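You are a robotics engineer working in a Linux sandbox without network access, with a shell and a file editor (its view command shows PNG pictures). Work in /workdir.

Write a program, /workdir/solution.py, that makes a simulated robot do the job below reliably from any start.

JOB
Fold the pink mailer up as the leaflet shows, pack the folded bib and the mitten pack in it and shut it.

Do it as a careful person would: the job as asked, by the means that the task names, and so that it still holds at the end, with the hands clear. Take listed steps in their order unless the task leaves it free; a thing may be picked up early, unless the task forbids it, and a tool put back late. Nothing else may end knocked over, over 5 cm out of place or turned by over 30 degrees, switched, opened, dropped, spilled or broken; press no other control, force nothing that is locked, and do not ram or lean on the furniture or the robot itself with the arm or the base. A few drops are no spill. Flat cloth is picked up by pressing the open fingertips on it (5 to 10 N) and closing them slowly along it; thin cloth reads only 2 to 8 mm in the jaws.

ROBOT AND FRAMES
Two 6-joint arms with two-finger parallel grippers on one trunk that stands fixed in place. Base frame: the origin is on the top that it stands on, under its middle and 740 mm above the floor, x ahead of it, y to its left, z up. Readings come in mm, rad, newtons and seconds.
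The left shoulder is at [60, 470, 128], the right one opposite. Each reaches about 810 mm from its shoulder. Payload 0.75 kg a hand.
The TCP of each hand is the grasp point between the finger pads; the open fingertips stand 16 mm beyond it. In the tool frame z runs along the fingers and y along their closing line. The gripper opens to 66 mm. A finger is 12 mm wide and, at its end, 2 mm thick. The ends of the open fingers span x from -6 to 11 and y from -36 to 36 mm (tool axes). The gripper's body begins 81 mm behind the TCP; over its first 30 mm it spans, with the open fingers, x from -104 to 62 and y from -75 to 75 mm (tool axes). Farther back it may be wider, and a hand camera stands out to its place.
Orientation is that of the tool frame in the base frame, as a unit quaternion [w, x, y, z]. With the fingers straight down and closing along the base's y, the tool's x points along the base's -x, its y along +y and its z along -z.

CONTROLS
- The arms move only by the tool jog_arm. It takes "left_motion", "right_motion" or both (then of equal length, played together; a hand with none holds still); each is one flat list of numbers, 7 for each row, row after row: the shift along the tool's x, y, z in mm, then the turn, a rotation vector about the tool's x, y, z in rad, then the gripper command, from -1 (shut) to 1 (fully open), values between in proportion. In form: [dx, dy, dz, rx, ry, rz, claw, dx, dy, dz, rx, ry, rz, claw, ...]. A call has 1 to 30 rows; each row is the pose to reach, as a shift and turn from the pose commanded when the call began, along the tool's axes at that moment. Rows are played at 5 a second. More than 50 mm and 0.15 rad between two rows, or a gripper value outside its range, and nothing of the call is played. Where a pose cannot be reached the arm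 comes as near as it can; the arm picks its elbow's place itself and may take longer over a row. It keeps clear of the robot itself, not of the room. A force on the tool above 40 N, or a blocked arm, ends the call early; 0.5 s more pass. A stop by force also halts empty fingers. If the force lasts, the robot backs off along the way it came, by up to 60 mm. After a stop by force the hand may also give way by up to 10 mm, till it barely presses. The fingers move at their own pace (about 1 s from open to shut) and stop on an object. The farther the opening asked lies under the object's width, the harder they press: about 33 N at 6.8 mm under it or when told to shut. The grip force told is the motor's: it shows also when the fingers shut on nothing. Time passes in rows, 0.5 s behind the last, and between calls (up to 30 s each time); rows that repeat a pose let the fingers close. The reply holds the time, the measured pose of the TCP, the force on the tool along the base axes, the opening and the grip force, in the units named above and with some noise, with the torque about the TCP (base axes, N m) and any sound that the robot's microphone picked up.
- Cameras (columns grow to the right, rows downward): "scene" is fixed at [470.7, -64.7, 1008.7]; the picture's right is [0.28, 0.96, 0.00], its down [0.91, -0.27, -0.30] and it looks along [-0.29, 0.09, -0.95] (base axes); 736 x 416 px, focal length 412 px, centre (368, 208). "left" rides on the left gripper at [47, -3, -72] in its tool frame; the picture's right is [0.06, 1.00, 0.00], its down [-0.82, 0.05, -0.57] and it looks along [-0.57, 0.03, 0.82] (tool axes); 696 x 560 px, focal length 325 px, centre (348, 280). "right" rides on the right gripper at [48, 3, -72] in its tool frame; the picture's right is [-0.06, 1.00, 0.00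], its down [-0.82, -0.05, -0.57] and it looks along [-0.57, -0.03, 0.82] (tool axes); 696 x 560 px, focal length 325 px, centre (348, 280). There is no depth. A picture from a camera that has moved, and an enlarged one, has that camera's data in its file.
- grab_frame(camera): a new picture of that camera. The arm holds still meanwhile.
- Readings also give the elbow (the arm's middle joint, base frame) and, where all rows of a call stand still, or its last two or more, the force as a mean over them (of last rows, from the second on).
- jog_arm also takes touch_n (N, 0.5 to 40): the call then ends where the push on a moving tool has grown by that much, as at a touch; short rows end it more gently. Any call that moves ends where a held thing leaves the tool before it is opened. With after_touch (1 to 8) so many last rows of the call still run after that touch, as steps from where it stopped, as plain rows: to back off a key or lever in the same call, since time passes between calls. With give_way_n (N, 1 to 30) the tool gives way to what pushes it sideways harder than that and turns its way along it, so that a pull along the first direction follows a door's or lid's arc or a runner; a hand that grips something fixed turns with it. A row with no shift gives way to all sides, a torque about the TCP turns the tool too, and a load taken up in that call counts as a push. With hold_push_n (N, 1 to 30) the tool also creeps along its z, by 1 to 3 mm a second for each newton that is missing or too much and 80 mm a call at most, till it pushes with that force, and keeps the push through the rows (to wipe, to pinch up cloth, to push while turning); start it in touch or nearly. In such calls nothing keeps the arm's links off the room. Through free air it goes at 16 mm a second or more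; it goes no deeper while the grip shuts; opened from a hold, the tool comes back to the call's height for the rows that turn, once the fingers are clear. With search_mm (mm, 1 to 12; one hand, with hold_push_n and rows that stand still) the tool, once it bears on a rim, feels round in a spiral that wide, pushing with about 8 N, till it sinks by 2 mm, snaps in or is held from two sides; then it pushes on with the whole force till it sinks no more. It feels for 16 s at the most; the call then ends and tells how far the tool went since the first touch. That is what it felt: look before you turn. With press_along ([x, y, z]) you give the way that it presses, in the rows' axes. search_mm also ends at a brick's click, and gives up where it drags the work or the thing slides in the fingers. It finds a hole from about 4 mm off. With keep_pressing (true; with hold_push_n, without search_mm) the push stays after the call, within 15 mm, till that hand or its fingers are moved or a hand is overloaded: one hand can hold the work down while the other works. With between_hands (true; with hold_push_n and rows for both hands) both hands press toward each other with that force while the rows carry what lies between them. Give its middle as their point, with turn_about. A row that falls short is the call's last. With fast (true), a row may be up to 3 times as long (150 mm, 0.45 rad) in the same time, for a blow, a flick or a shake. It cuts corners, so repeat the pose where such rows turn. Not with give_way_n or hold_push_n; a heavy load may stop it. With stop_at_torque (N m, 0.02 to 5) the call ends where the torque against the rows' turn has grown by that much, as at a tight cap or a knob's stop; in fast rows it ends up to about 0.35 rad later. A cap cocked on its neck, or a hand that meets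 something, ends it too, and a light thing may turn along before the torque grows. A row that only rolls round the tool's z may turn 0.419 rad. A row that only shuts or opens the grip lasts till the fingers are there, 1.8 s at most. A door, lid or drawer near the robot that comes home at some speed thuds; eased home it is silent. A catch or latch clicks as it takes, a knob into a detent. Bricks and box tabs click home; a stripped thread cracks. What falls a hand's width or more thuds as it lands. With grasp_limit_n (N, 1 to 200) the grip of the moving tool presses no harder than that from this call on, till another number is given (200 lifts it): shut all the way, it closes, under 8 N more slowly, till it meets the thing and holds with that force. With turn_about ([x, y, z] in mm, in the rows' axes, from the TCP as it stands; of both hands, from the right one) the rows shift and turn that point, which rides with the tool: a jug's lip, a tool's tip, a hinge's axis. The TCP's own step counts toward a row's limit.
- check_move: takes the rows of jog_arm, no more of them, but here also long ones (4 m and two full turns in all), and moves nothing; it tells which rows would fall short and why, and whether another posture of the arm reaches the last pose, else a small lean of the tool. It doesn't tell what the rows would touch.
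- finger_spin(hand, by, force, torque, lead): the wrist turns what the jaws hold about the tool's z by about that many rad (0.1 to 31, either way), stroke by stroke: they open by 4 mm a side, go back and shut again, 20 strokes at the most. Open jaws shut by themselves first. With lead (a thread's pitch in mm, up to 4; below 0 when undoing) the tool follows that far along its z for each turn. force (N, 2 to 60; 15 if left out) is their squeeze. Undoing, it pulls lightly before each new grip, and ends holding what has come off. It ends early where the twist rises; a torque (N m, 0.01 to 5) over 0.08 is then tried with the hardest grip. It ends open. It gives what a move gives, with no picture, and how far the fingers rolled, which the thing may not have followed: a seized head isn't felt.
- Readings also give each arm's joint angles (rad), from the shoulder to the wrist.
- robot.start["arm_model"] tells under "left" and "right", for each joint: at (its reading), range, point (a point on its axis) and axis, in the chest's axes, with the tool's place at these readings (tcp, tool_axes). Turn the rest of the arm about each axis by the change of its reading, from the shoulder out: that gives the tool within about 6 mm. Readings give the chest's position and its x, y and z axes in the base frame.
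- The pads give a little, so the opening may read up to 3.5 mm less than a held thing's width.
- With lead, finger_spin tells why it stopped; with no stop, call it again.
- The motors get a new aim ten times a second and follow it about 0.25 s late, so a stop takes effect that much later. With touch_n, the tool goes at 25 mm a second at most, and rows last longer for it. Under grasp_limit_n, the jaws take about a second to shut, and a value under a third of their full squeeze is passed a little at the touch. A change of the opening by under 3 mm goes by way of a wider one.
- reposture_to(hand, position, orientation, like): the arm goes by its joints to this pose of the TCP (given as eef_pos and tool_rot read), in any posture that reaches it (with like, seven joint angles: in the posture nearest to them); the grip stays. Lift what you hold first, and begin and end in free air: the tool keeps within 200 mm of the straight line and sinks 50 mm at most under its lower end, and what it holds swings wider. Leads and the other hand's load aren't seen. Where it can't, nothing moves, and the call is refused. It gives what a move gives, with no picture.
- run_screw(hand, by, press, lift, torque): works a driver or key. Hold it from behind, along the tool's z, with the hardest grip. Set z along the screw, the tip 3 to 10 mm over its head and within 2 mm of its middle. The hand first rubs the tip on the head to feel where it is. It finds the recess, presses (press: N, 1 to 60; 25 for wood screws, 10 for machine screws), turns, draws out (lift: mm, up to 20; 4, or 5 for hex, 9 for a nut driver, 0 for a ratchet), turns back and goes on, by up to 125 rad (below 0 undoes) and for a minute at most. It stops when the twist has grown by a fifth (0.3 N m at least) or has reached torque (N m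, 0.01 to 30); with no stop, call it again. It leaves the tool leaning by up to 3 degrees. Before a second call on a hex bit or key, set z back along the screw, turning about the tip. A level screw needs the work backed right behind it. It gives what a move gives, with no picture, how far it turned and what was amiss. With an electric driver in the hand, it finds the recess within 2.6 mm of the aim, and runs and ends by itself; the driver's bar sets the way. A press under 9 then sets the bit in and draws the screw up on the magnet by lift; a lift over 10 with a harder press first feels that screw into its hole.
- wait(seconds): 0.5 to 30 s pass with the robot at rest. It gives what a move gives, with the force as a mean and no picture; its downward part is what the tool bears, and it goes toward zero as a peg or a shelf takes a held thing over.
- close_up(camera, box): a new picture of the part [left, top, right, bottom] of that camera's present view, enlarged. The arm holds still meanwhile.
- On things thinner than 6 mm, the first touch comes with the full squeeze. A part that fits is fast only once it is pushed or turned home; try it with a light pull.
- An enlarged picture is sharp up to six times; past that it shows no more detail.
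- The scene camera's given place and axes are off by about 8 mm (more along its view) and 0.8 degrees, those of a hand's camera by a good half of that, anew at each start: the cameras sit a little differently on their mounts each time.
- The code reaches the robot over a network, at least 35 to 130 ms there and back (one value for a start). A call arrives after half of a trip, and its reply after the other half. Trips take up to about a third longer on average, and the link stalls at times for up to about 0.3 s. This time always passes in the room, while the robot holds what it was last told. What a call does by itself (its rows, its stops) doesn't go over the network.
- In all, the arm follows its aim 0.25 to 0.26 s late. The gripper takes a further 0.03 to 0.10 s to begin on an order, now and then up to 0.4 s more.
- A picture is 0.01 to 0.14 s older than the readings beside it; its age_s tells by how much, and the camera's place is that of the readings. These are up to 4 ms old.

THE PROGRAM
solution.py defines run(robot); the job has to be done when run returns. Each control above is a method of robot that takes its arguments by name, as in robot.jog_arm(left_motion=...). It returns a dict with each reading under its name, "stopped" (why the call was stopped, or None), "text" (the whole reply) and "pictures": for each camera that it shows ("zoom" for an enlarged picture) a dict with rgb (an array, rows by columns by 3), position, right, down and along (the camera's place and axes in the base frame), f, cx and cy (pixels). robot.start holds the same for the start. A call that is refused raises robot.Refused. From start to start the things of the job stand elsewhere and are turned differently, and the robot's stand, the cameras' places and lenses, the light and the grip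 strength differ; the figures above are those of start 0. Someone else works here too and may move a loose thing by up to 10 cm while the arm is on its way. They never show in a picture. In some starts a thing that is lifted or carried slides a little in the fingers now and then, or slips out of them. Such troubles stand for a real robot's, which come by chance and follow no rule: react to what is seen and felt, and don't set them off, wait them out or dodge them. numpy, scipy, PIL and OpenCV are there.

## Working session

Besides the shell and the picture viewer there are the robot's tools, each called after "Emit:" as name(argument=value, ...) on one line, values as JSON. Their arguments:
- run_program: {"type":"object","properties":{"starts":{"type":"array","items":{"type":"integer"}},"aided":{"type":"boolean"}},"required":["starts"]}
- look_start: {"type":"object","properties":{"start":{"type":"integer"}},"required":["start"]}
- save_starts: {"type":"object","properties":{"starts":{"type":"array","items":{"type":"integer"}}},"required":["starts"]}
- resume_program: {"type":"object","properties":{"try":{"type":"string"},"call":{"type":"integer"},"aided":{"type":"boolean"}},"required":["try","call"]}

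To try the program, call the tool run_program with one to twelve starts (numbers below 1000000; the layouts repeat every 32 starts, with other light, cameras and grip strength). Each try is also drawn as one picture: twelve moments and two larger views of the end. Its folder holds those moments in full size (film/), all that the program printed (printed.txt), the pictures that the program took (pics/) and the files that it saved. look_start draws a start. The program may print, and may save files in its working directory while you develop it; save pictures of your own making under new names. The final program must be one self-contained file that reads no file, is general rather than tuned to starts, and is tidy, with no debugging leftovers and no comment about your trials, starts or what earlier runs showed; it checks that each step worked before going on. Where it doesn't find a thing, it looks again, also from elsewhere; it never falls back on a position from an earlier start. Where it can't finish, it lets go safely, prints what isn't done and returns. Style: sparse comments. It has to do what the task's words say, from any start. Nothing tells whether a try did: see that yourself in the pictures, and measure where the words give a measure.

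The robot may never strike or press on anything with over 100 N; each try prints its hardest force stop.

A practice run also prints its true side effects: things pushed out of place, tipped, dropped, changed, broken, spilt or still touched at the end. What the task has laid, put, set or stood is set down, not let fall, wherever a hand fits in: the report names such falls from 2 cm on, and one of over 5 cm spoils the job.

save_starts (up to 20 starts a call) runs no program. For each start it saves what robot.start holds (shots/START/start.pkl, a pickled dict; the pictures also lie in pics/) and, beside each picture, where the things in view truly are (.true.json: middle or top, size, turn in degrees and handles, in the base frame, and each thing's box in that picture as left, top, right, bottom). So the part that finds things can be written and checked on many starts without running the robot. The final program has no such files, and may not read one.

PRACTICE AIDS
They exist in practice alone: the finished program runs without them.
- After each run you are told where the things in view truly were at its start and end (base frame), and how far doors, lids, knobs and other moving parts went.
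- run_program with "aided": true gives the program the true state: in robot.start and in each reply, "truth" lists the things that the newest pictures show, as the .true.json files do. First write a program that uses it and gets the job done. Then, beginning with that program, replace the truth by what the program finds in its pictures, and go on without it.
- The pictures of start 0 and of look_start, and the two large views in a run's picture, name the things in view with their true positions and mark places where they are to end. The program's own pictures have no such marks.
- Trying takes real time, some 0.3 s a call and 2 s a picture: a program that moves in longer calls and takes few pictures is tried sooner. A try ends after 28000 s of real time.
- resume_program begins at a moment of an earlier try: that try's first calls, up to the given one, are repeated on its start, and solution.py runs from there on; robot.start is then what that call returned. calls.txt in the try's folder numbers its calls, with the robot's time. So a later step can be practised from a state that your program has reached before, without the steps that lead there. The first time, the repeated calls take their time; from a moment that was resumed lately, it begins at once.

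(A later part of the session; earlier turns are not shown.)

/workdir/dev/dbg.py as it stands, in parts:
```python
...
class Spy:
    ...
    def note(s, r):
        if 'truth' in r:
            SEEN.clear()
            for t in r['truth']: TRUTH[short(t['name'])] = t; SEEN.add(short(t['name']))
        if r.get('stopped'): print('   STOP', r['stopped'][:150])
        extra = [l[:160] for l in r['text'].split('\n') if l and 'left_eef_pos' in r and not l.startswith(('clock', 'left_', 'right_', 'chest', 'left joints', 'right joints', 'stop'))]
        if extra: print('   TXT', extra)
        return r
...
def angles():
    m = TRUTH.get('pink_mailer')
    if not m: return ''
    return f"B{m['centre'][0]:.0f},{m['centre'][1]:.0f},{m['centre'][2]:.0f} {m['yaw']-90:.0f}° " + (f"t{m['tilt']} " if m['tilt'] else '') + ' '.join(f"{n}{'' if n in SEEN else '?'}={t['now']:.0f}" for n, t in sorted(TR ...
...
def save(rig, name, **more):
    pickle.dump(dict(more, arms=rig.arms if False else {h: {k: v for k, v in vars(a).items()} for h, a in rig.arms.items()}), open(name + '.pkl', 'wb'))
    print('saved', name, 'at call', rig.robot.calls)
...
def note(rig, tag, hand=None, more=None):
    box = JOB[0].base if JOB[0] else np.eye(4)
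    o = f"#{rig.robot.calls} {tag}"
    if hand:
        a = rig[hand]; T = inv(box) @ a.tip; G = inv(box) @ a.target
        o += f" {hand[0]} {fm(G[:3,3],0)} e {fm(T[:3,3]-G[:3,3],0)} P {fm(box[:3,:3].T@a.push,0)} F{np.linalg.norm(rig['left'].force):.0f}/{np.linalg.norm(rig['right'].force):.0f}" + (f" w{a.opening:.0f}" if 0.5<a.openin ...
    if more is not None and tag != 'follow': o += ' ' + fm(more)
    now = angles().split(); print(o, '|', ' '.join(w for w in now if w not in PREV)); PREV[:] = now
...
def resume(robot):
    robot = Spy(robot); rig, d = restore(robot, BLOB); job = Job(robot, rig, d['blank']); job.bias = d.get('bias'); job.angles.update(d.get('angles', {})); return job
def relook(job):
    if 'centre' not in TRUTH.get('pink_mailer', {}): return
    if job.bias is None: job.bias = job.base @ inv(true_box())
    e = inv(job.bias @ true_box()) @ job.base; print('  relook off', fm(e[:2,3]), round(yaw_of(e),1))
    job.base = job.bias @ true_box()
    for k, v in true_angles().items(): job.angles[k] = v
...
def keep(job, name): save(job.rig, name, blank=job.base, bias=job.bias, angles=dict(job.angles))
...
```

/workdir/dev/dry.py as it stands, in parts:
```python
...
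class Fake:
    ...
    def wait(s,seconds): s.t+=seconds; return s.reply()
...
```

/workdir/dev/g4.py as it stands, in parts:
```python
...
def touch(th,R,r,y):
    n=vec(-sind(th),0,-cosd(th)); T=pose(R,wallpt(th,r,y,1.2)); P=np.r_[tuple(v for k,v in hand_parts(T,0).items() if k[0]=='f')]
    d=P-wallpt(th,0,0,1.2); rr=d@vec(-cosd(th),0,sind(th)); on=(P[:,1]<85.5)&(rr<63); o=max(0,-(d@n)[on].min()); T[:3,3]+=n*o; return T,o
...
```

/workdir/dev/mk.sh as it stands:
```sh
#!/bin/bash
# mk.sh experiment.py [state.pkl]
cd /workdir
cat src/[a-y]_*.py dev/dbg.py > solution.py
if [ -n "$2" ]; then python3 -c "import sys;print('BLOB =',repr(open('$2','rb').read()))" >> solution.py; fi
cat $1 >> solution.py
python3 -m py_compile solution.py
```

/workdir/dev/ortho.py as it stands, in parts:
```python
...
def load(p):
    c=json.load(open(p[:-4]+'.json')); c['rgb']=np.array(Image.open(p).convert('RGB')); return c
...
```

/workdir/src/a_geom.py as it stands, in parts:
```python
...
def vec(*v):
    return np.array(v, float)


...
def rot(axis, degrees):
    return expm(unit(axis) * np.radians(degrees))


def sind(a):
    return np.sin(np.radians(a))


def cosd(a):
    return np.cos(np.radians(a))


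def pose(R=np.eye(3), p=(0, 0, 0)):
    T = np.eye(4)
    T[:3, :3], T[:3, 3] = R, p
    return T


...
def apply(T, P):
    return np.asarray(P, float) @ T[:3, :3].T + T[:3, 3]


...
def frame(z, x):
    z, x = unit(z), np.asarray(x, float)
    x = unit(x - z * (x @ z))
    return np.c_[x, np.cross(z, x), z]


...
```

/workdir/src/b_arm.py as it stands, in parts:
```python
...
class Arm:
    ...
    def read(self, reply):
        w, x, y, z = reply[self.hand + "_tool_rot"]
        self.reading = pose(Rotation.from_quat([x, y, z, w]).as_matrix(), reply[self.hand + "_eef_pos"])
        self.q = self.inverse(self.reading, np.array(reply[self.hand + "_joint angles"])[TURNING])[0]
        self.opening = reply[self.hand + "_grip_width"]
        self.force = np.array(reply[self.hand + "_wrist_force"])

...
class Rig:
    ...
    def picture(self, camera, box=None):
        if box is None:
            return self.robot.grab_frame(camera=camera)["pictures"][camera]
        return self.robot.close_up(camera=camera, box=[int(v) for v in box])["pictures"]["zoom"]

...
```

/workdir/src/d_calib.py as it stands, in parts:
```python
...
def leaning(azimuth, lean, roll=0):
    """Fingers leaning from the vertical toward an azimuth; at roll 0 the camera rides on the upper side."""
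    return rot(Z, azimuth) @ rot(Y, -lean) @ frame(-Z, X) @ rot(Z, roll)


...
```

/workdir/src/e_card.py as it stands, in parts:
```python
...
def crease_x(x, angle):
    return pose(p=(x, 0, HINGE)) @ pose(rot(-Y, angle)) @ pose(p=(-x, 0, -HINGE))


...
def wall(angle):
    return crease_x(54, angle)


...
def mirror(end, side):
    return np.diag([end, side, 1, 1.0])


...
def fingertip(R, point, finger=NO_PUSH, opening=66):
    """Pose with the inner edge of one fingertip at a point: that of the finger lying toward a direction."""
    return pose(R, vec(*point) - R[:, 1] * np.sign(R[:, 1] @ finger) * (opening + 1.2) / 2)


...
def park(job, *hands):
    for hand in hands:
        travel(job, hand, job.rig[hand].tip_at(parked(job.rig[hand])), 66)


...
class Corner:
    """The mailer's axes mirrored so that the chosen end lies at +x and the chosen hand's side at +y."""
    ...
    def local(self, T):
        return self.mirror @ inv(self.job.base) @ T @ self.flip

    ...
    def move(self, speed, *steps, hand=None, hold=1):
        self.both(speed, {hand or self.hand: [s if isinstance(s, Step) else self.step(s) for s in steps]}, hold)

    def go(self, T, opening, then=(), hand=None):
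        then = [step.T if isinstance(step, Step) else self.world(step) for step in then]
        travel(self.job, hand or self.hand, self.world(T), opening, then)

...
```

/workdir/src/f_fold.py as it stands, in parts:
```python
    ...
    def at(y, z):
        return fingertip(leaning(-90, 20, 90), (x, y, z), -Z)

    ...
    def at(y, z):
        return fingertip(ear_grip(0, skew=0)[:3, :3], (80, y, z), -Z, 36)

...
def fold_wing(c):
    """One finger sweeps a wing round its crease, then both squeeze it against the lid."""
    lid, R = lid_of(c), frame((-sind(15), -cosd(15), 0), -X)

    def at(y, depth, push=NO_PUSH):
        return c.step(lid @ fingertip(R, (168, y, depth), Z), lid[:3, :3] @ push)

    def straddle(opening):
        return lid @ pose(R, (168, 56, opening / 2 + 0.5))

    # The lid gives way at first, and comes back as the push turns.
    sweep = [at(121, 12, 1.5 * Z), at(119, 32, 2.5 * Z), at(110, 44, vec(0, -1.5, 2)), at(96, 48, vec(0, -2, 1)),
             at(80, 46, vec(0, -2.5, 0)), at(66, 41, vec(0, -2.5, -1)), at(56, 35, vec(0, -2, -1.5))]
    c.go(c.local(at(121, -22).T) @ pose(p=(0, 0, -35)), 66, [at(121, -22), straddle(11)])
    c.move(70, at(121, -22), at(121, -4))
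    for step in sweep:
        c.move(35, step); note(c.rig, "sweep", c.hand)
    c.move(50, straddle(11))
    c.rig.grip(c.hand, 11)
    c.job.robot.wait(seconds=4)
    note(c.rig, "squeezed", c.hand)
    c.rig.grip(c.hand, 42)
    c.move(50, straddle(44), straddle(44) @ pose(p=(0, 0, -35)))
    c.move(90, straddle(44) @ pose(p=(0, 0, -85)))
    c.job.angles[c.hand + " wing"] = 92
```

View /workdir/runs/047_start4/film.png

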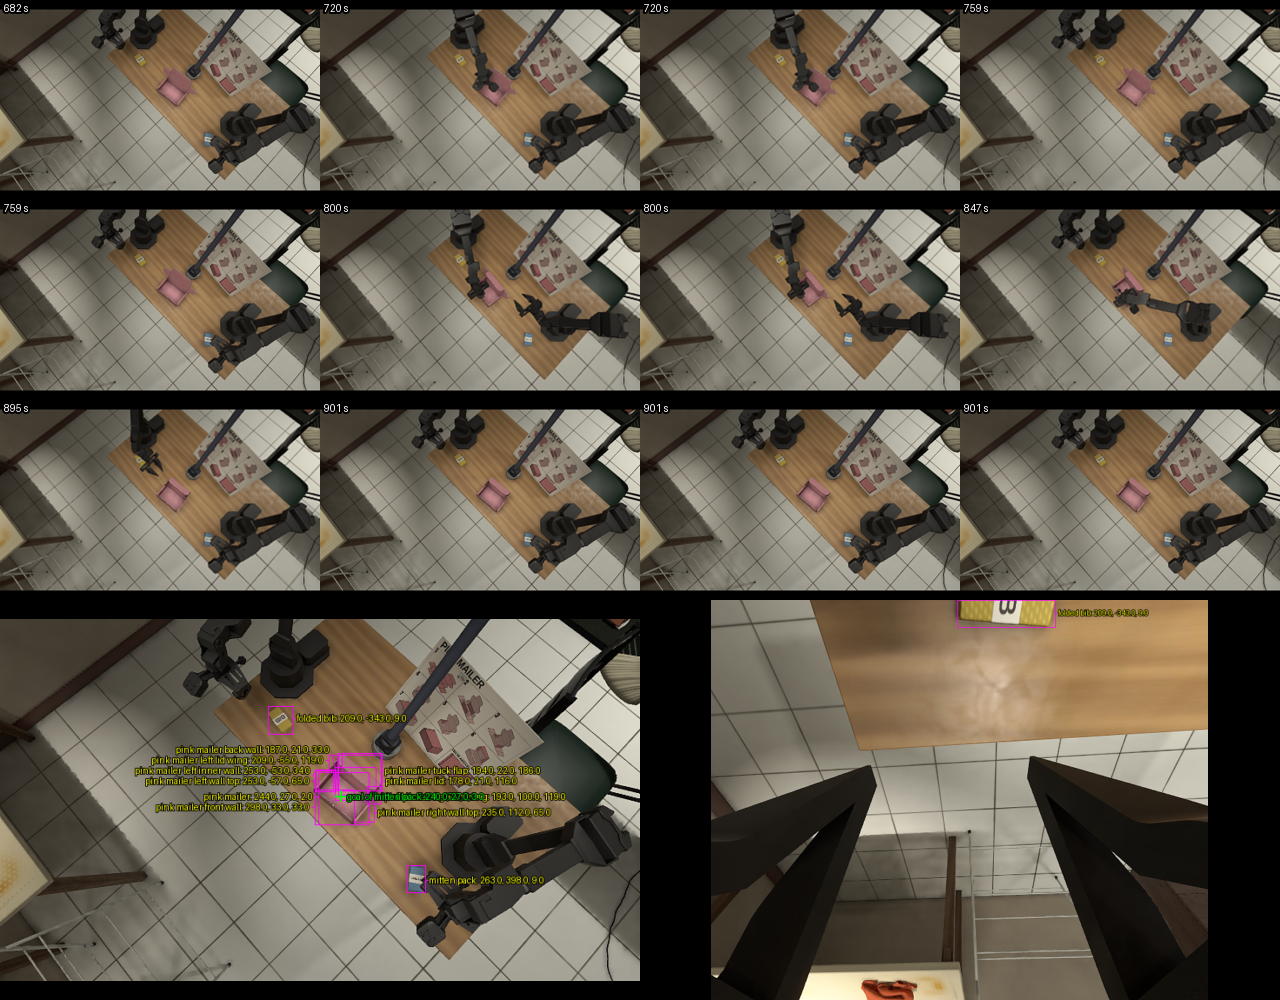

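```bash
cd /workdir; python3 - <<'E'
s=open('src/f_fold.py').read()
s=s.replace("return lid @ pose(R, (168, 56, opening / 2 + 0.5))","return lid @ pose(R, (168, 50, opening / 2 + 0.5))")
s=s.replace("at(66, 41, vec(0, -2.5, -1)), at(56, 35, vec(0, -2, -1.5))]","at(64, 41, vec(0, -2.5, -1)), at(52, 35, vec(0, -2, -1.5))]")
s+='''

def shut_lid(c):
    """The front finger pins the flap and steers it behind the front wall; the rear one then presses the lid home."""
    back, opening = mirror(-1, 1) @ wall(c.job.angles["back"]), 50

    def hand(lean):
        return frame((-sind(lean), 0, -cosd(lean)), -Y)

    def on_flap(lid, flap, lean, force=0, off=0):
        T = back @ crease_x(116.7, lid) @ crease_x(222.5, flap)
        return c.step(fingertip(hand(lean), apply(T, (260, -30, -off)), X, opening), force * T[:3, 2])

    def on_lid(lid, lean, force=0, off=0):
        T = back @ crease_x(116.7, lid)
        return c.step(fingertip(hand(lean), apply(T, (186, -30, -off)), -X, opening), force * T[:3, 2])

    lid, flap = c.job.angles["lid"], c.job.angles["flap"]
    steer = [on_flap(*way) for way in ((lid + 8, flap + 3, 8, 1.5), (max(lid + 12, 20), 68, 14, 2), (34, 82, 22, 3), (44, 94, 29, 3.5),
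                                       (53, 102, 34, 4), (60, 105, 36, 4), (66, 105, 36, 4), (70, 105, 36, 4))]
    press = [on_lid(72, 27, 4), on_lid(75, 12, 5), on_lid(82, 0, 6), on_lid(90, -8, 6), on_lid(97, -10, 8)]
    rim = pose(leaning(90, 45, 90), (-5, -85, 65.5))
    c.go(pose(p=(0, -15, 25)) @ rim, 0, [rim], hand=c.other)
    c.move(40, rim, c.step(rim, -16 * Z), hand=c.other); note(c.rig, "rim", c.other)
    c.go(c.local(on_flap(lid, flap, 5, off=22).T), opening, steer + press)
    c.move(50, on_flap(lid, flap, 5))
    for step in steer + press:
        c.move(40, step); note(c.rig, "shut", c.hand)
    c.job.robot.wait(seconds=5); note(c.rig, "held", c.hand)
    c.move(40, on_lid(97, -10), on_lid(96, -10, off=40)); note(c.rig, "off", c.hand)
    c.move(60, rim, pose(p=(0, -15, 25)) @ rim, hand=c.other)
    c.job.angles.update(lid=95, flap=90)
'''
open('src/f_fold.py','w').write(s)
E
cat > dev/e31.py <<'E'
TOUCH={'lid','tuck_flap'}
def run(robot):
    job=resume(robot); rig=job.rig; rig.picture('scene'); relook(job)
    c=Corner(job,os.environ.get('H','right'),1)
    shut_lid(c); park(job,'left','right'); robot.wait(seconds=10); rig.picture('scene'); note(rig,'end'); keep(job,'a9')
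E
dev/mk.sh dev/e31.py runs/047_start4/a8.pkl; for h in left right; do H=$h LIM=9 python3 dev/dry.py | cut -c1-220 ; done
```

```text
  restore left 2.1
  restore right 3.9
#1 TIGHT r 2,-430,230 e 0,-1,4 P 0,0,0 F0/0 4.1,2.1,15.1,-21.7,108.2,2.3,93.7,15.9,49.3,3.1,123.5,-114.9,-35.1,-4.1 | 
#2 flip r 2,-99,94 e -4,-1,-7 P 0,0,0 F0/0 0.0,0.3,0.2,0.9,1.0,-0.1 | 
#4 rim r -5,-85,66 e -7,-10,-26 P 0,0,-16 F0/0 | 

, line 1098, in shut_lid
    c.go(c.local(on_flap(lid, flap, 5, off=22).T), opening, steer + press)
    ~~~~^^^^^^^^^^^^^^^^^^^^^^^^^^^^^^^^^^^^^^^^^^^^^^^^^^^^^^^^^^^^^^^^^^
  File "/workdir/solution.py", line 813, in go
    travel(self.job, hand or self.hand, self.world(T), opening, then)
    ~~~~~~^^^^^^^^^^^^^^^^^^^^^^^^^^^^^^^^^^^^^^^^^^^^^^^^^^^^^^^^^^^
  File "/workdir/solution.py", line 764, in travel
    start, goal = arm.aim, arm.posture(T, then)
                           ~~~~~~~~~~~^^^^^^^^^
  File "/workdir/solution.py", line 189, in posture
    raise Failed(f"the {self.hand} hand cannot reach {np.round(T[:3, 3])}")
<run_path>.Failed: the left hand cannot reach [161. -12. 213.]


  restore left 2.1
  restore right 3.9
#1 TIGHT l 89,365,230 e -1,3,-1 P 0,0,0 F0/0 4.4,2.4,15.8,-22.2,108.7,1.8,92.2,15.5,52.3,-9.9,139.3,-112.5,-24.8,2.1 | 
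#2 flip l 2,98,95 e -4,1,-5 P 0,0,0 F0/0 0.0,0.3,0.1,1.0,1.1,-0.2 | 
#4 rim l -5,85,66 e -4,9,-20 P 0,0,-16 F0/0 | 

 line 1098, in shut_lid
    c.go(c.local(on_flap(lid, flap, 5, off=22).T), opening, steer + press)
    ~~~~^^^^^^^^^^^^^^^^^^^^^^^^^^^^^^^^^^^^^^^^^^^^^^^^^^^^^^^^^^^^^^^^^^
  File "/workdir/solution.py", line 813, in go
    travel(self.job, hand or self.hand, self.world(T), opening, then)
    ~~~~~~^^^^^^^^^^^^^^^^^^^^^^^^^^^^^^^^^^^^^^^^^^^^^^^^^^^^^^^^^^^
  File "/workdir/solution.py", line 764, in travel
    start, goal = arm.aim, arm.posture(T, then)
                           ~~~~~~~~~~~^^^^^^^^^
  File "/workdir/solution.py", line 189, in posture
    raise Failed(f"the {self.hand} hand cannot reach {np.round(T[:3, 3])}")
<run_path>.Failed: the right hand cannot reach [155.  48. 213.]
```

```bash
cd /workdir; python3 - <<'E'
s=open('src/f_fold.py').read()
s=s.replace('''        return frame((-sind(lean), 0, -cosd(lean)), -Y)
''','''        return rot(Y, lean) @ leaning(-90, EV('S',22), EV('R',180))
''')
s=s.replace("rim = pose(leaning(90, 45, 90), (-5, -85, 65.5))","rim = pose(leaning(EV('HA',90), EV('HL',45), EV('HR',90)), (EV('HX',0), -85, 65.5))")
open('src/f_fold.py','w').write(s)
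E
cat >> dev/dbg.py <<'E'
def EV(k,d): return float(os.environ.get(k,d))
E
dev/mk.sh dev/e31.py runs/047_start4/a8.pkl; python3 -c "
import pickle,numpy as np;d=pickle.load(open('runs/047_start4/a8.pkl','rb'));print(np.degrees(d['arms']['left']['limits']).round())"
for r in 0 180; do for s in 15 28; do echo "== R$r S$s"; H=right R=$r S=$s LIM=9 python3 dev/dry.py | grep -E "TIGHT|^#.*(swing|move)|dry|Fail" | cut -c1-200 ; done; done
```

```text
[[-175.  175.]
 [-104.   70.]
 [   2.  178.]
 [-175.  175.]
 [-105.  126.]
 [-175.  175.]]
== R0 S15
dry ok 22 moves 61 s
#20 move ['right'] Llid_wing/bracket:4
#22 move ['right'] Llid_wing/bracket:4
== R0 S28
dry ok 22 moves 60 s
#19 move ['right'] Llid_wing/bracket:8
#20 move ['right'] Llid_wing/bracket:5
#22 move ['right'] Llid_wing/bracket:5
== R180 S15
dry ok 23 moves 63 s
#20 move ['right'] hand/bracket:6
#22 move ['right'] hand/bracket:6
== R180 S28
dry ok 22 moves 61 s
```

```bash
cd /workdir; python3 - <<'E'
s=open('src/f_fold.py').read()
a=s.index("    def hand(lean):"); b=s.index("    lid, flap = c.job.angles")
s=s[:a]+'''    def touch(panel, x, finger, lean, force, off):
        point = apply(panel, (x, -30, -off)) + 2.4 * rot(Y, lean)[:, 2]
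        return c.step(fingertip(rot(Y, lean) @ leaning(-90, 28, 180), point, finger, opening), force * panel[:3, 2])

    def on_flap(lid, flap, lean, force=0, off=0):
        return touch(back @ crease_x(116.7, lid) @ crease_x(222.5, flap), 260, X, lean, force, off)

    def on_lid(lid, lean, force=0, off=0):
        return touch(back @ crease_x(116.7, lid), 186, -X, lean, force, off)

'''+s[b:]
open('src/f_fold.py','w').write(s)
E
dev/mk.sh dev/e31.py runs/047_start4/a8.pkl; LIM=9 python3 dev/dry.py 1| cut -c1-200
```

```text
dry ok 22 moves 61 s
  restore left 2.1
  restore right 3.9
#2 flip l 7,98,94 e -4,1,-5 P 0,0,0 F0/0 0.0,0.3,0.1,1.0,1.1,-0.2 | 
#4 rim l 0,85,66 e -4,9,-20 P 0,0,-16 F0/0 | 
#8 shut r -50,30,195 e 7,-1,-7 P 1,0,-1 F0/0 w50 | 
#9 shut r -23,30,181 e 5,-2,-9 P 0,0,-2 F0/0 w50 | 
#10 shut r 2,30,157 e -1,-1,-11 P -1,0,-3 F0/0 w50 | 
#11 shut r 12,30,138 e -6,1,-11 P -2,0,-3 F0/0 w50 | 
#12 shut r 17,30,121 e -11,2,-9 P -3,0,-2 F0/0 w50 | 
#13 shut r 20,30,108 e -13,3,-8 P -4,0,-1 F0/0 w50 | 
#14 shut r 23,30,98 e -15,2,-11 P -4,0,-1 F0/0 w50 | 
#15 shut r 24,30,91 e -15,2,-10 P -4,0,-1 F0/0 w50 | 
#16 shut r 26,30,84 e 6,-6,-4 P 2,0,-4 F0/0 w50 | 
#17 shut r 29,30,87 e 5,-7,-5 P 2,0,-5 F0/0 w50 | 
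#18 shut r 32,30,84 e 2,-8,-7 P 1,0,-6 F0/0 w50 | 
#19 shut r 33,30,78 e -3,-7,-8 P 1,0,-6 F0/0 w50 | 
#20 shut r 33,30,71 e -8,-8,-15 P 0,0,-8 F0/0 w50 | 
#21 held r 33,30,71 e -8,-8,-15 P 0,0,-8 F0/0 w50 | 
#22 off r 33,30,112 e 1,1,9 P 0,0,0 F0/0 w50 | 
#24 flip l 94,367,228 e 1,1,4 P 0,0,0 F0/0 0.0,-0.2,-0.1,-1.0,-1.1,0.2 | 
#27 end | 
saved a9 at call 27
```

Emit:
resume_program(try="047_start4", call=343, aided=true)

```text
start 4: the program crashed; ended at 951 s after 25 calls; force stops 0; side effects: none; picture: runs/048_start4/film.png
truly, at the start (base frame, mm): pink mailer middle [192.0, -13.0, 2.0], turned 92.0 degrees; folded bib middle [209.0, -343.0, 9.0], turned 83.0 degrees; pink mailer inside top [188.0, -13.0, 3.0], turned 92.0 degrees; mitten pack middle [263.0, 398.0, 9.0], turned 37.0 degrees; pink mailer left front ear middle [280.0, -119.0, 2.0], turned to -0.0 degrees (shut 90.0, open 0.0); pink mailer front wall middle [277.0, -10.0, 2.0], turned to 0.0 degrees (shut 90.0, open 0.0); pink mailer left outer wall middle [197.0, -133.0, 2.0], turned to -0.0 degrees (shut 90.0, open 0.0); pink mailer left wall top middle [198.0, -168.0, 2.0], turned to 0.0 degrees (shut 90.0, open 0.0); pink mailer left inner wall middle [199.0, -202.0, 2.0], turned to 0.0 degrees (shut 90.0, open 0.0); pink mailer right front ear middle [272.0, 99.0, 2.0], turned to -0.0 degrees (shut 90.0, open 0.0); pink mailer right wall top middle [186.0, 141.0, 2.0], turned to 0.0 degrees (shut 90.0, open 0.0); pink mailer right outer wall middle [188.0, 107.0, 2.0], turned to -0.0 degrees (shut 90.0, open 0.0); pink mailer right inner wall middle [185.0, 176.0, 2.0], turned to 0.0 degrees (shut 90.0, open 0.0); pink mailer left back ear middle [112.0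, -125.0, 2.0], turned to 0.0 degrees (shut 90.0, open 0.0); pink mailer back wall middle [107.0, -17.0, 2.0], turned to -0.0 degrees (shut 90.0, open 0.0); pink mailer right back ear middle [104.0, 92.0, 2.0], turned to 0.0 degrees (shut 90.0, open 0.0)
truly, at the end (base frame, mm): folded bib middle [209.0, -343.0, 9.0], turned 83.0 degrees; mitten pack middle [263.0, 398.0, 9.0], turned 37.0 degrees; pink mailer right wall top middle [235.0, 114.0, 65.0], turned to 87.0 degrees (shut 90.0, open 0.0); pink mailer right outer wall middle [235.0, 117.0, 33.0], turned to 89.6 degrees (shut 90.0, open 0.0); pink mailer right inner wall middle [235.0, 110.0, 34.0], turned to 92.4 degrees (shut 90.0, open 0.0); pink mailer lid middle [244.0, 29.0, 62.0], turned to 91.3 degrees (shut 90.0, open 0.0); pink mailer right front ear middle [265.0, 117.0, 32.0], turned to 89.5 degrees (shut 90.0, open 0.0); pink mailer tuck flap middle [295.0, 35.0, 32.0], turned to 88.3 degrees (shut 90.0, open 0.0); pink mailer front wall middle [298.0, 35.0, 33.0], turned to 89.1 degrees (shut 90.0, open 0.0); pink mailer back wall middle [191.0, 23.0, 33.0], turned to 91.2 degrees (shut 90.0, open 0.0); pink mailer left wall top middle [253.0, -56.0, 65.0], turned to 89.2 degrees (shut 90.0, open 0.0); box leaflet middle [-186.0, 109.0, 133.0], turned 83.0 degrees
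truly, parts that move: pink mailer left front ear turns from 90 (shut) to 0 (open) degrees: -0 at the start, -0 to -0 on the way, -0 at the end; pink mailer front wall turns from 90 (shut) to 0 (open) degrees: 0 at the start, 0 to 91.2 on the way, 89.1 at the end; pink mailer left outer wall turns from 90 (shut) to 0 (open) degrees: -0 at the start, -0 to 89.6 on the way, 89.5 at the end; pink mailer left wall top turns from 90 (shut) to 0 (open) degrees: 0 at the start, 0 to 89.4 on the way, 89.2 at the end; pink mailer left inner wall turns from 90 (shut) to 0 (open) degrees: 0 at the start, 0 to 90.1 on the way, 90.1 at the end; pink mailer right front ear turns from 90 (shut) to 0 (open) degrees: -0 at the start, -0 to 90.1 on the way, 89.5 at the end; pink mailer right wall top turns from 90 (shut) to 0 (open) degrees: 0 at the start, 0 to 87.2 on the way, 87 at the end; pink mailer right outer wall turns from 90 (shut) to 0 (open) degrees: -0 at the start, -0 to 90.3 on the way, 89.6 at the end
12,5,7 P -4,0,-1 F14/7 w51 | lid=41
   STOP stopped in row 6 (right hand): the held thing left the tool; the commanded pose is now the measured one
#17 shut r 26,30,84 e 3,-1,-6 P 2,0,-4 F15/5 w50 | B245,28,2 7° Llid_wing=89 lid=68 tuck_flap=106
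#18 shut r 29,30,87 e 2,-2,-5 P 2,0,-5 F14/9 w50 | t1 lid=71 tuck_flap=104
#19 shut r 32,30,84 e 1,-2,-5 P 1,0,-6 F13/8 w50 | B245,28,3 lid=79 tuck_flap=99
#20 shut r 33,30,78 e 0,-3,-3 P 1,0,-6 F15/8 w50 | B245,28,2 front=89 lid=87 tuck_flap=93
#21 shut r 33,30,71 e -2,-3,-1 P 0,0,-8 F14/10 w49 | B244,29,2 6° lid=91 tuck_flap=88
#22 held r 33,30,71 e -2,-3,-1 P 0,0,-8 F14/10 w49 | 
#23 off r 33,30,112 e -2,2,-3 P 0,0,0 F14/3 w50 | 
Traceback (most recent call last):
  File "solution.py", line 1192, in run
    shut_lid(c); park(job,'left','right'); robot.wait(seconds=10); rig.picture('scene'); note(rig,'end'); keep(job,'a9')
                 ~~~~^^^^^^^^^^^^^^^^^^^^
  File "solution.py", line 733, in park
    travel(job, hand, job.rig[hand].tip_at(parked(job.rig[hand])), 66)
    ~~~~~~^^^^^^^^^^^^^^^^^^^^^^^^^^^^^^^^^^^^^^^^^^^^^^^^^^^^^^^^^^^^
  File "solution.py", line 776, in travel
    job.rig.swing({hand: q}, {hand: grip_for(opening)})
    ~~~~~~~~~~~~~^^^^^^^^^^^^^^^^^^^^^^^^^^^^^^^^^^^^^^
  File "solution.py", line 364, in swing
    self.anchor(hand, q + (arm.aim - q) * min(1, 0.02 / (abs(arm.aim - q).max() + 1e-6)))
    ~~~~~~~~~~~^^^^^^^^^^^^^^^^^^^^^^^^^^^^^^^^^^^^^^^^^^^^^^^^^^^^^^^^^^^^^^^^^^^^^^^^^^
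  File "solution.py", line 288, in anchor
    self.take(self.robot.reposture_to(hand=hand, position=T[:3, 3].tolist(), orientation=[w, x, y, z],
              ~~~~~~~~~~~~~~~~~~~~~~~^^^^^^^^^^^^^^^^^^^^^^^^^^^^^^^^^^^^^^^^^^^^^^^^^^^^^^^^^^^^^^^^^
  File "solution.py", line 1124, in f
    def f(**k): s.calls += 1; return s.note(getattr(s._r, n)(**k))
                                            ~~~~~~~~~~~~~~~~^^^^^
Refused: it found no way there; nothing moved
```

```bash
cd /workdir; head -22 runs/048_start4/printed.txt | cut -c1-200; ls runs/048_start4/film; tail -3 runs/048_start4/calls.txt | cut -c1-300
```

```text
   TXT ['taken']
  restore left 0.1
  restore right 0.6
  relook off -0.1,-1.0 -0.0
#2 flip l 7,98,94 e 1,0,0 P 0,0,0 F2/2 -0.2,-0.1,-0.3,0.8,1.5,0.3 | B244,28,2 6° Linner?=90 Llid_wing=86 Louter?=90 Ltop=89 Rback_ear=90 Rfront_ear=90 Rinner=92 Rlid_wing=89 Router=90 Rtop=87 back=84 
#4 rim l 0,85,66 e 0,-1,0 P 0,0,-16 F16/1 | B244,27,2 Linner=90 Llid_wing?=86
#8 shut r -48,30,194 e 0,0,-2 P 1,0,-1 F16/8 w50 | Linner?=90 Llid_wing=86 lid=8 tuck_flap=64
#9 shut r -23,30,181 e 0,0,-2 P 0,0,-2 F15/8 w50 | back=90 lid=10 tuck_flap=76
#10 shut r 2,30,157 e -3,0,-1 P -1,0,-3 F15/8 w50 | back=91 lid=22 tuck_flap=95
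#11 shut r 12,30,138 e -3,0,0 P -2,0,-3 F15/8 w50 | lid=32 tuck_flap=108
#12 shut r 17,30,121 e -9,1,0 P -3,0,-2 F15/8 w50 | lid=30 tuck_flap=123
#13 shut r 20,30,108 e -11,3,4 P -4,0,-1 F15/8 w51 | Llid_wing=87 lid=34 tuck_flap=121
#14 shut r 23,30,98 e -12,4,5 P -4,0,-1 F16/7 w51 | Llid_wing=88 lid=38
#15 shut r 24,30,91 e -12,5,7 P -4,0,-1 F14/7 w51 | lid=41
   STOP stopped in row 6 (right hand): the held thing left the tool; the commanded pose is now the measured one
#17 shut r 26,30,84 e 3,-1,-6 P 2,0,-4 F15/5 w50 | B245,28,2 7° Llid_wing=89 lid=68 tuck_flap=106
#18 shut r 29,30,87 e 2,-2,-5 P 2,0,-5 F14/9 w50 | t1 lid=71 tuck_flap=104
#19 shut r 32,30,84 e 1,-2,-5 P 1,0,-6 F13/8 w50 | B245,28,3 lid=79 tuck_flap=99
#20 shut r 33,30,78 e 0,-3,-3 P 1,0,-6 F15/8 w50 | B245,28,2 front=89 lid=87 tuck_flap=93
#21 shut r 33,30,71 e -2,-3,-1 P 0,0,-8 F14/10 w49 | B244,29,2 6° lid=91 tuck_flap=88
#22 held r 33,30,71 e -2,-3,-1 P 0,0,-8 F14/10 w49 | 
#23 off r 33,30,112 e -2,2,-3 P 0,0,0 F14/3 w50 | 
00_754s.png
01_794s.png
02_794s.png
03_841s.png
04_886s.png
05_886s.png
06_900s.png
07_900s.png
08_900s.png
09_950s.png
10_950s.png
11_951s.png
365 943.1 s wait
366 946.3 s jog_arm
367 950.0 s jog_arm
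```

View /workdir/runs/048_start4/film.png

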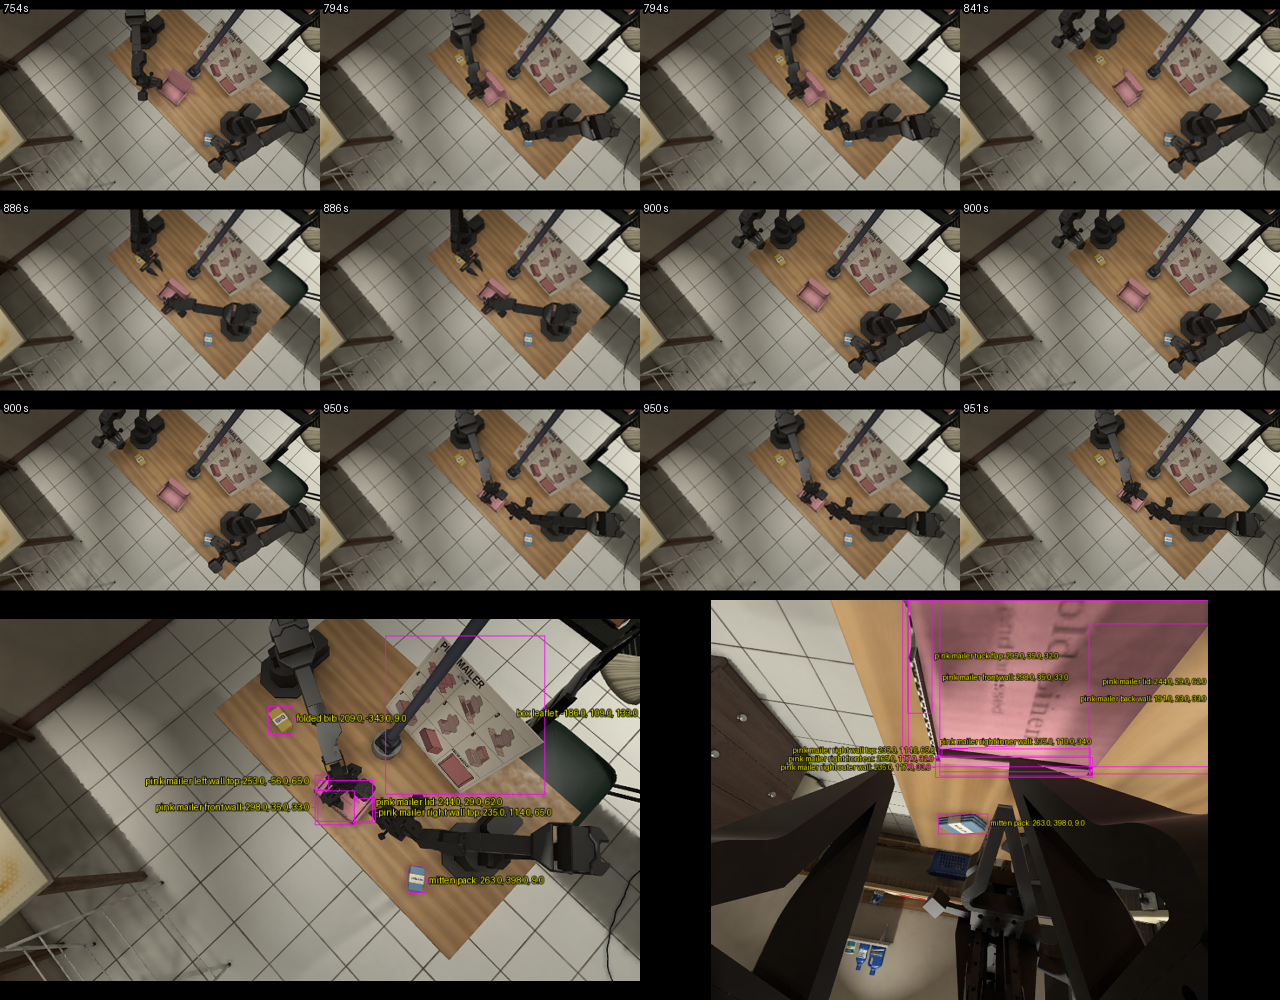

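```bash
cd /workdir; python3 - <<'E'
import pickle,json,numpy as np
np.set_printoptions(precision=2,suppress=True)
for s in range(32):
    d=pickle.load(open(f'shots/{s}/start.pkl','rb')); p=d['pictures']['scene']
    t={x['name']:x for x in json.load(open(f'shots/{s}/pics/000_scene.true.json'))} if True else 0
    f=lambda n:(np.round(t[n]['centre'][:2]).astype(int).tolist(),round(t[n]['yaw'])) if n in t else None
    print(s,np.round(p['position']).astype(int).tolist(),round(p['f']),f('pink mailer'),f('folded bib'),f('mitten pack'))
E
cat dev/mont.py; python3 dev/mont.py 3 0.6 shots/{0,4,9,13,17,22,26,29,31}/pics/000_scene.png; cat dev/e20.py dev/e21.py dev/e28.py
```

```text
import sys,glob
from PIL import Image,ImageDraw
# usage: mont.py cols scale files...
cols=int(sys.argv[1]); sc=float(sys.argv[2]); fs=sys.argv[3:]
ims=[Image.open(f).convert('RGB') for f in fs]
ims=[i.resize((int(i.width*sc),int(i.height*sc)),Image.LANCZOS) for i in ims]
w=max(i.width for i in ims); rows=[ims[i:i+cols] for i in range(0,len(ims),cols)]
W=Image.new('RGB',(w*cols,sum(max(i.height for i in r) for r in rows))); d=ImageDraw.Draw(W); y=0;k=0
for r in rows:
    for j,i in enumerate(r):
        W.paste(i,(j*w,y)); d.text((j*w+3,y+2),fs[k].split('/')[-1][:-4],fill=(255,255,0)); k+=1
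    y+=max(i.height for i in r)
W.save('/tmp/a.png')
def run(robot):
    job=resume(robot); rig=job.rig; rig.picture('scene'); relook(job)
    B1,B0=flat(222,48,-52),flat(205,0,-10)
    c=Corner(job,'left',-1)
    c.hold(leaning(90,15,90),76,-30); relook(job)
    pry(c,leaning(-90,20,90),78,135,50,40); note(rig,'off'); job.angles['left back ear']=20; relook(job)
    pinch_ear(c,[turning(c,B1,a) for a in (0,75,150)])
    c.let_go((0,0,25)); park(job,'right'); rig.picture('left'); rig.picture('scene')
    roll_wall(c,B1,B0); rig.picture('scene'); note(rig,'end'); relook(job); keep(job,'a2')
def run(robot):
    job=resume(robot); rig=job.rig; rig.picture('scene'); relook(job)
    B0=flat(205,0,-10)
    c=Corner(job,'left',1)
    c.hold(leaning(90,15,-90),78,-30); relook(job)
    pry(c,leaning(-90,20,90),78,135,50,32); note(rig,'off'); job.angles['left front ear']=25; relook(job)
    pinch_ear(c,[turning(c,B0,a) for a in (0,75,150)])
    c.let_go((0,0,25)); park(job,'right')
    roll_wall(c,B0,B0); park(job,'left'); rig.picture('scene'); note(rig,'end'); relook(job); keep(job,'a3')
def stand(hand): return flat(float(os.environ.get('BX',215)),0,-float(os.environ.get('BYAW',6))*SIDE[hand])
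def run(robot):
    job=resume(robot); rig=job.rig; rig.picture('scene'); relook(job)
    for hand,ears,side in (('right',1,0),('left',1,1),('right',0,1)):
        c=Corner(job,hand,1)
        c.clamp(stand(hand)); note(rig,'stand',c.other); relook(job)
        for end in (1,-1)*ears:
            fold_ear(Corner(job,hand,end)); note(rig,'done'); relook(job)
        if side:
            raise_side(c); relook(job); print(roll_side(c)); relook(job)
        c.unclamp(); park(job,'left','right'); note(rig,'free'); relook(job); keep(job,f'a{hand}{side}')
    rig.picture('scene')Traceback (most recent call last):
  File "<stdin>", line 5, in <module>
TypeError: string indices must be integers, not 'str'
```

View /tmp/a.png

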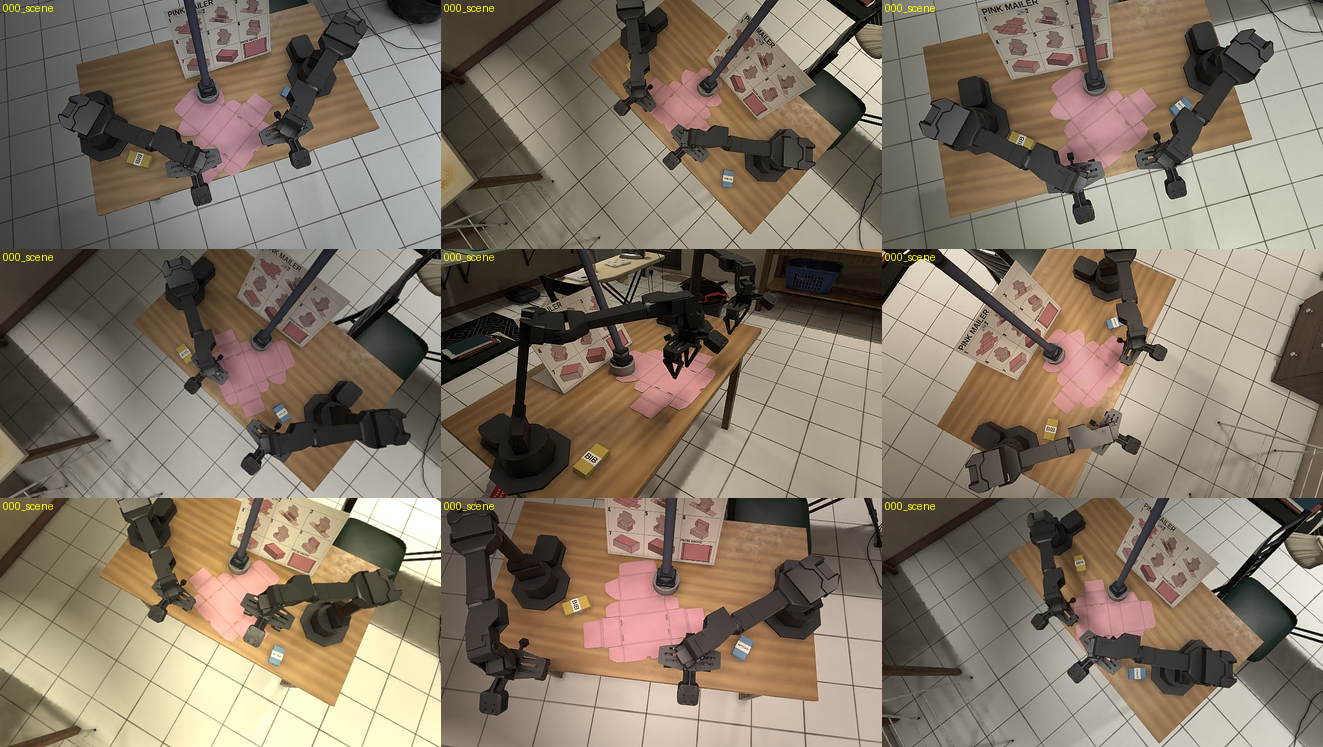

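```bash
cd /workdir; python3 - <<'E'
import pickle,json,numpy as np
np.set_printoptions(precision=2,suppress=True)
L=pickle.load(open('dev/layouts.pkl','rb'))
print(type(L), L[0] if not isinstance(L,dict) else list(L.items())[0])
j=json.load(open('shots/0/pics/000_scene.true.json')); print(j.keys() if isinstance(j,dict) else j[0])
for s in range(32):
    d=pickle.load(open(f'shots/{s}/start.pkl','rb')); p=d['pictures']['scene']
    print(s,np.round(p['position']).astype(int).tolist(),round(p['f']),end=' | ')
    l=L[s]; print(l if not isinstance(l,dict) else {k[:4]:np.round(v).astype(int).tolist() for k,v in l.items()})
E
ls runs/*/pics/*zoom*.png | head -3
```

```text
<class 'dict'> (0, {'box': (220.0, 46.0, 34.0), 'folded bib': (203.0, -349.0, 58.0), 'mitten pack': (119.0, 347.0, -138.0)})
dict_keys(['time_s', 'things'])
0 [471, -65, 1009] 412 | {'box': [220, 46, 34], 'fold': [203, -349, 58], 'mitt': [119, 347, -138]}
1 [365, 210, 949] 359 | {'box': [287, -10, -10], 'fold': [71, -292, -64], 'mitt': [228, 258, 164]}
2 [396, 171, 983] 536 | {'box': [265, 45, 3], 'fold': [202, -252, 127], 'mitt': [50, 242, -55]}
3 [454, 255, 1328] 572 | {'box': [238, 10, 4], 'fold': [68, -264, -169], 'mitt': [58, 320, 35]}
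4 [444, 134, 1055] 342 | {'box': [192, -13, 2], 'fold': [209, -343, 83], 'mitt': [263, 398, 37]}
5 [382, 202, 993] 509 | {'box': [201, 48, 30], 'fold': [50, -290, -80], 'mitt': [41, 321, 176]}
6 [556, -454, 898] 523 | {'box': [193, -96, 34], 'mitt': [155, 290, 89]}
7 [323, 91, 1066] 371 | {'box': [219, -74, -19], 'fold': [219, -421, 17], 'mitt': [94, 300, -83]}
8 [306, 45, 996] 451 | {'box': [162, 25, -9], 'fold': [71, -303, 121], 'mitt': [79, 314, -100]}
9 [318, -50, 1019] 433 | {'box': [191, -3, 24], 'fold': [156, -333, -127], 'mitt': [178, 308, 115]}
10 [368, 21, 1049] 477 | {'box': [240, -73, 5], 'fold': [122, -329, 80], 'mitt': [44, 333, -168]}
11 [384, 226, 1011] 411 | {'box': [176, -59, 24], 'fold': [170, -341, -89], 'mitt': [227, 347, 75]}
12 [367, -136, 949] 482 | {'box': [159, -60, 3], 'fold': [27, -299, -50], 'mitt': [84, 269, 18]}
13 [346, 58, 1034] 348 | {'box': [187, 24, -26], 'fold': [302, -236, -102], 'mitt': [198, 307, 75]}
14 [244, 226, 995] 479 | {'box': [150, 59, 27], 'fold': [194, -278, 87], 'mitt': [163, 290, -37]}
15 [466, 330, 1366] 502 | {'box': [172, 68, 31], 'fold': [102, -304, -60], 'mitt': [288, 310, -11]}
16 [560, -89, 1021] 450 | {'box': [171, -91, -15], 'fold': [251, -381, -84], 'mitt': [306, 248, -78]}
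17 [624, -645, 655] 451 | {'box': [217, 59, -2], 'fold': [209, -383, 91]}
18 [372, 84, 1079] 436 | {'box': [254, 45, -17], 'fold': [134, -291, 36], 'mitt': [251, 415, 117]}
19 [246, 45, 1000] 402 | {'box': [188, 11, 17], 'fold': [144, -290, 169], 'mitt': [25, 254, -87]}
20 [238, 97, 994] 338 | {'box': [152, -13, 17], 'fold': [110, -302, 113], 'mitt': [57, 288, 30]}
21 [367, -322, 1073] 338 | {'box': [245, -27, 34], 'fold': [197, -513, 76], 'mitt': [9, 189, -12]}
22 [330, -134, 999] 350 | {'box': [198, -5, -14], 'fold': [156, -318, 104], 'mitt': [189, 279, 45]}
23 [609, 148, 1347] 548 | {'box': [183, -31, -23], 'fold': [277, -399, -126], 'mitt': [247, 270, 30]}
24 [371, -38, 980] 437 | {'box': [247, -23, 38], 'fold': [24, -298, -166], 'mitt': [237, 209, -78]}
25 [375, 298, 1054] 330 | {'box': [213, 45, -31], 'fold': [118, -285, -178], 'mitt': [284, 393, 161]}
26 [519, 183, 1050] 395 | {'box': [204, 52, -18], 'mitt': [298, 346, -174]}
27 [359, -317, 999] 338 | {'box': [214, -49, -5], 'fold': [210, -365, -110], 'mitt': [111, 327, 41]}
28 [304, 1, 1043] 455 | {'box': [176, -36, 8], 'fold': [200, -341, 82], 'mitt': [125, 315, 84]}
29 [505, 36, 984] 473 | {'box': [184, -55, 15], 'fold': [132, -317, 119], 'mitt': [219, 293, 156]}
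30 [349, 204, 997] 494 | {'box': [172, 21, -33], 'fold': [154, -293, 139], 'mitt': [184, 326, -132]}
31 [319, 279, 1019] 348 | {'box': [169, 53, -32], 'fold': [47, -254, 64], 'mitt': [195, 367, -39]}
runs/003_start6/pics/001_zoom.png
runs/003_start6/pics/003_zoom.png
runs/003_start6/pics/008_zoom.png
```

```bash
cd /workdir; python3 - <<'E'
import json,glob,numpy as np
from PIL import Image
tiles=[]
for s in range(32):
    for cam in ('scene','left','right'):
        j=json.load(open(f'shots/{s}/pics/000_{cam}.true.json'))
        im=Image.open(f'shots/{s}/pics/000_{cam}.png').convert('RGB')
        for t in j['things']:
            if t['name'] in('folded bib','mitten pack') and (cam!='scene' or s%3==0):
                b=t.get('box') or t.get('box_px'); 
                if b is None: print(t); raise SystemExit
                cx,cy=(b[0]+b[2])/2,(b[1]+b[3])/2; r=max(b[2]-b[0],b[3]-b[1])*0.75
                tiles.append(im.crop((cx-r,cy-r,cx+r,cy+r)).resize((140,140),Image.LANCZOS))
print(len(tiles)); tiles=tiles[:45]
W=Image.new('RGB',(140*9,140*((len(tiles)+8)//9)))
for i,t in enumerate(tiles): W.paste(t,(i%9*140,i//9*140))
W.save('/tmp/a.png')
E
python3 -c "
from PIL import Image;print(Image.open('/workdir/runs/003_start6/pics/001_zoom.png').size)"; cat runs/003_start6/pics/001_zoom.json
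```

```text
{'name': 'folded bib', 'centre': [203.0, -349.0, 9.0], 'size': [100.0, 52.0, 18.0], 'yaw': 58.0, 'tilt': 0, 'foot_top_z': [0.0, 18.0]}
(736, 416)cat: runs/003_start6/pics/001_zoom.json: No such file or directory
```

View /tmp/a.png

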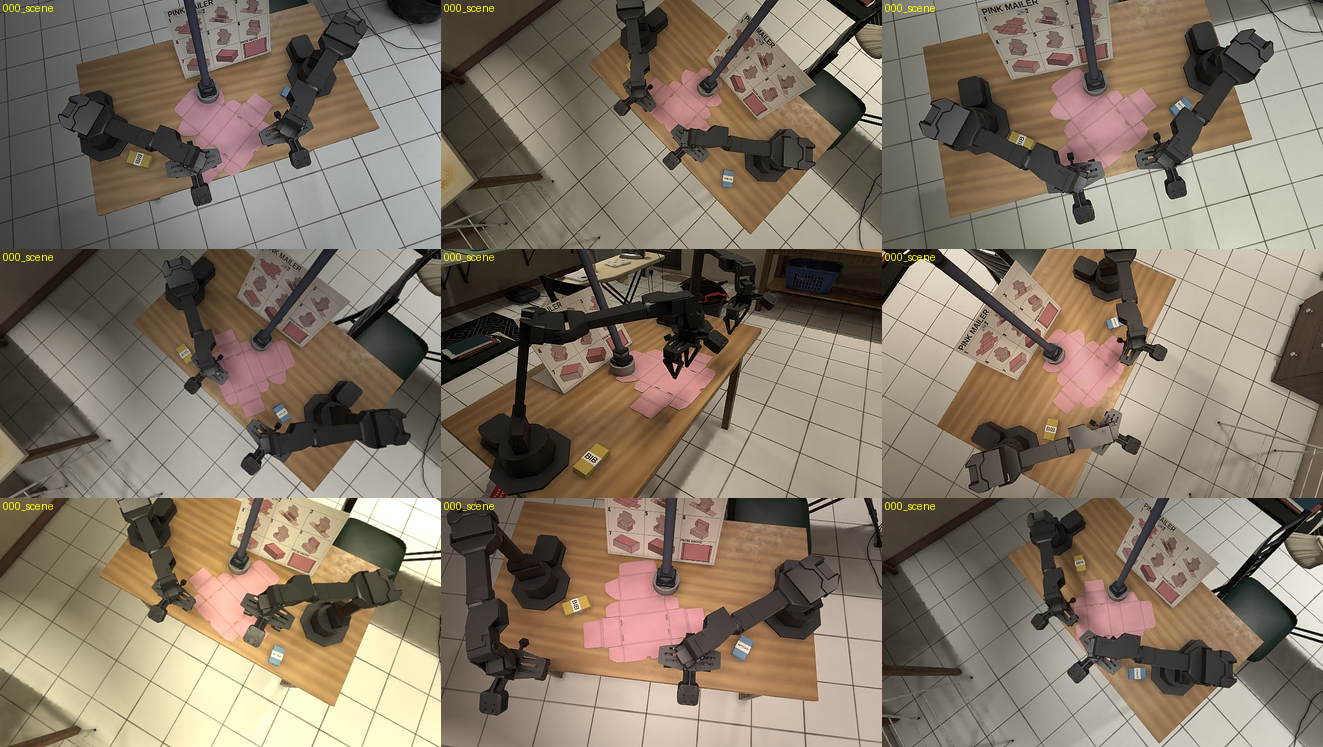

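```bash
cd /workdir; cat > dev/items1.py <<'E'
import json,pickle,numpy as np
from PIL import Image
tiles=[]
for s in range(32):
    d=pickle.load(open(f'shots/{s}/start.pkl','rb'))
    for cam in ('scene','left','right'):
        j=json.load(open(f'shots/{s}/pics/000_{cam}.true.json')); p=d['pictures'][cam]
        im=Image.fromarray(p['rgb'])
        for t in j['things']:
            if t['name'] in('folded bib','mitten pack') and (cam!='scene' or s%3==0):
                v=np.array(t['centre'])-p['position']; z=v@p['along']; cx,cy=p['cx']+p['f']*(v@p['right'])/z,p['cy']+p['f']*(v@p['down'])/z; r=85*p['f']/z
                if 20<cx<im.width-20 and 20<cy<im.height-20: tiles.append(im.crop((cx-r,cy-r,cx+r,cy+r)).resize((130,130),Image.LANCZOS))
print(len(tiles)); tiles=tiles[:40]
W=Image.new('RGB',(130*10,130*((len(tiles)+9)//10)))
for i,t in enumerate(tiles): W.paste(t,(i%10*130,i//10*130))
W.save('/tmp/a.png')
E
python3 dev/items1.py
```

```text
31
```

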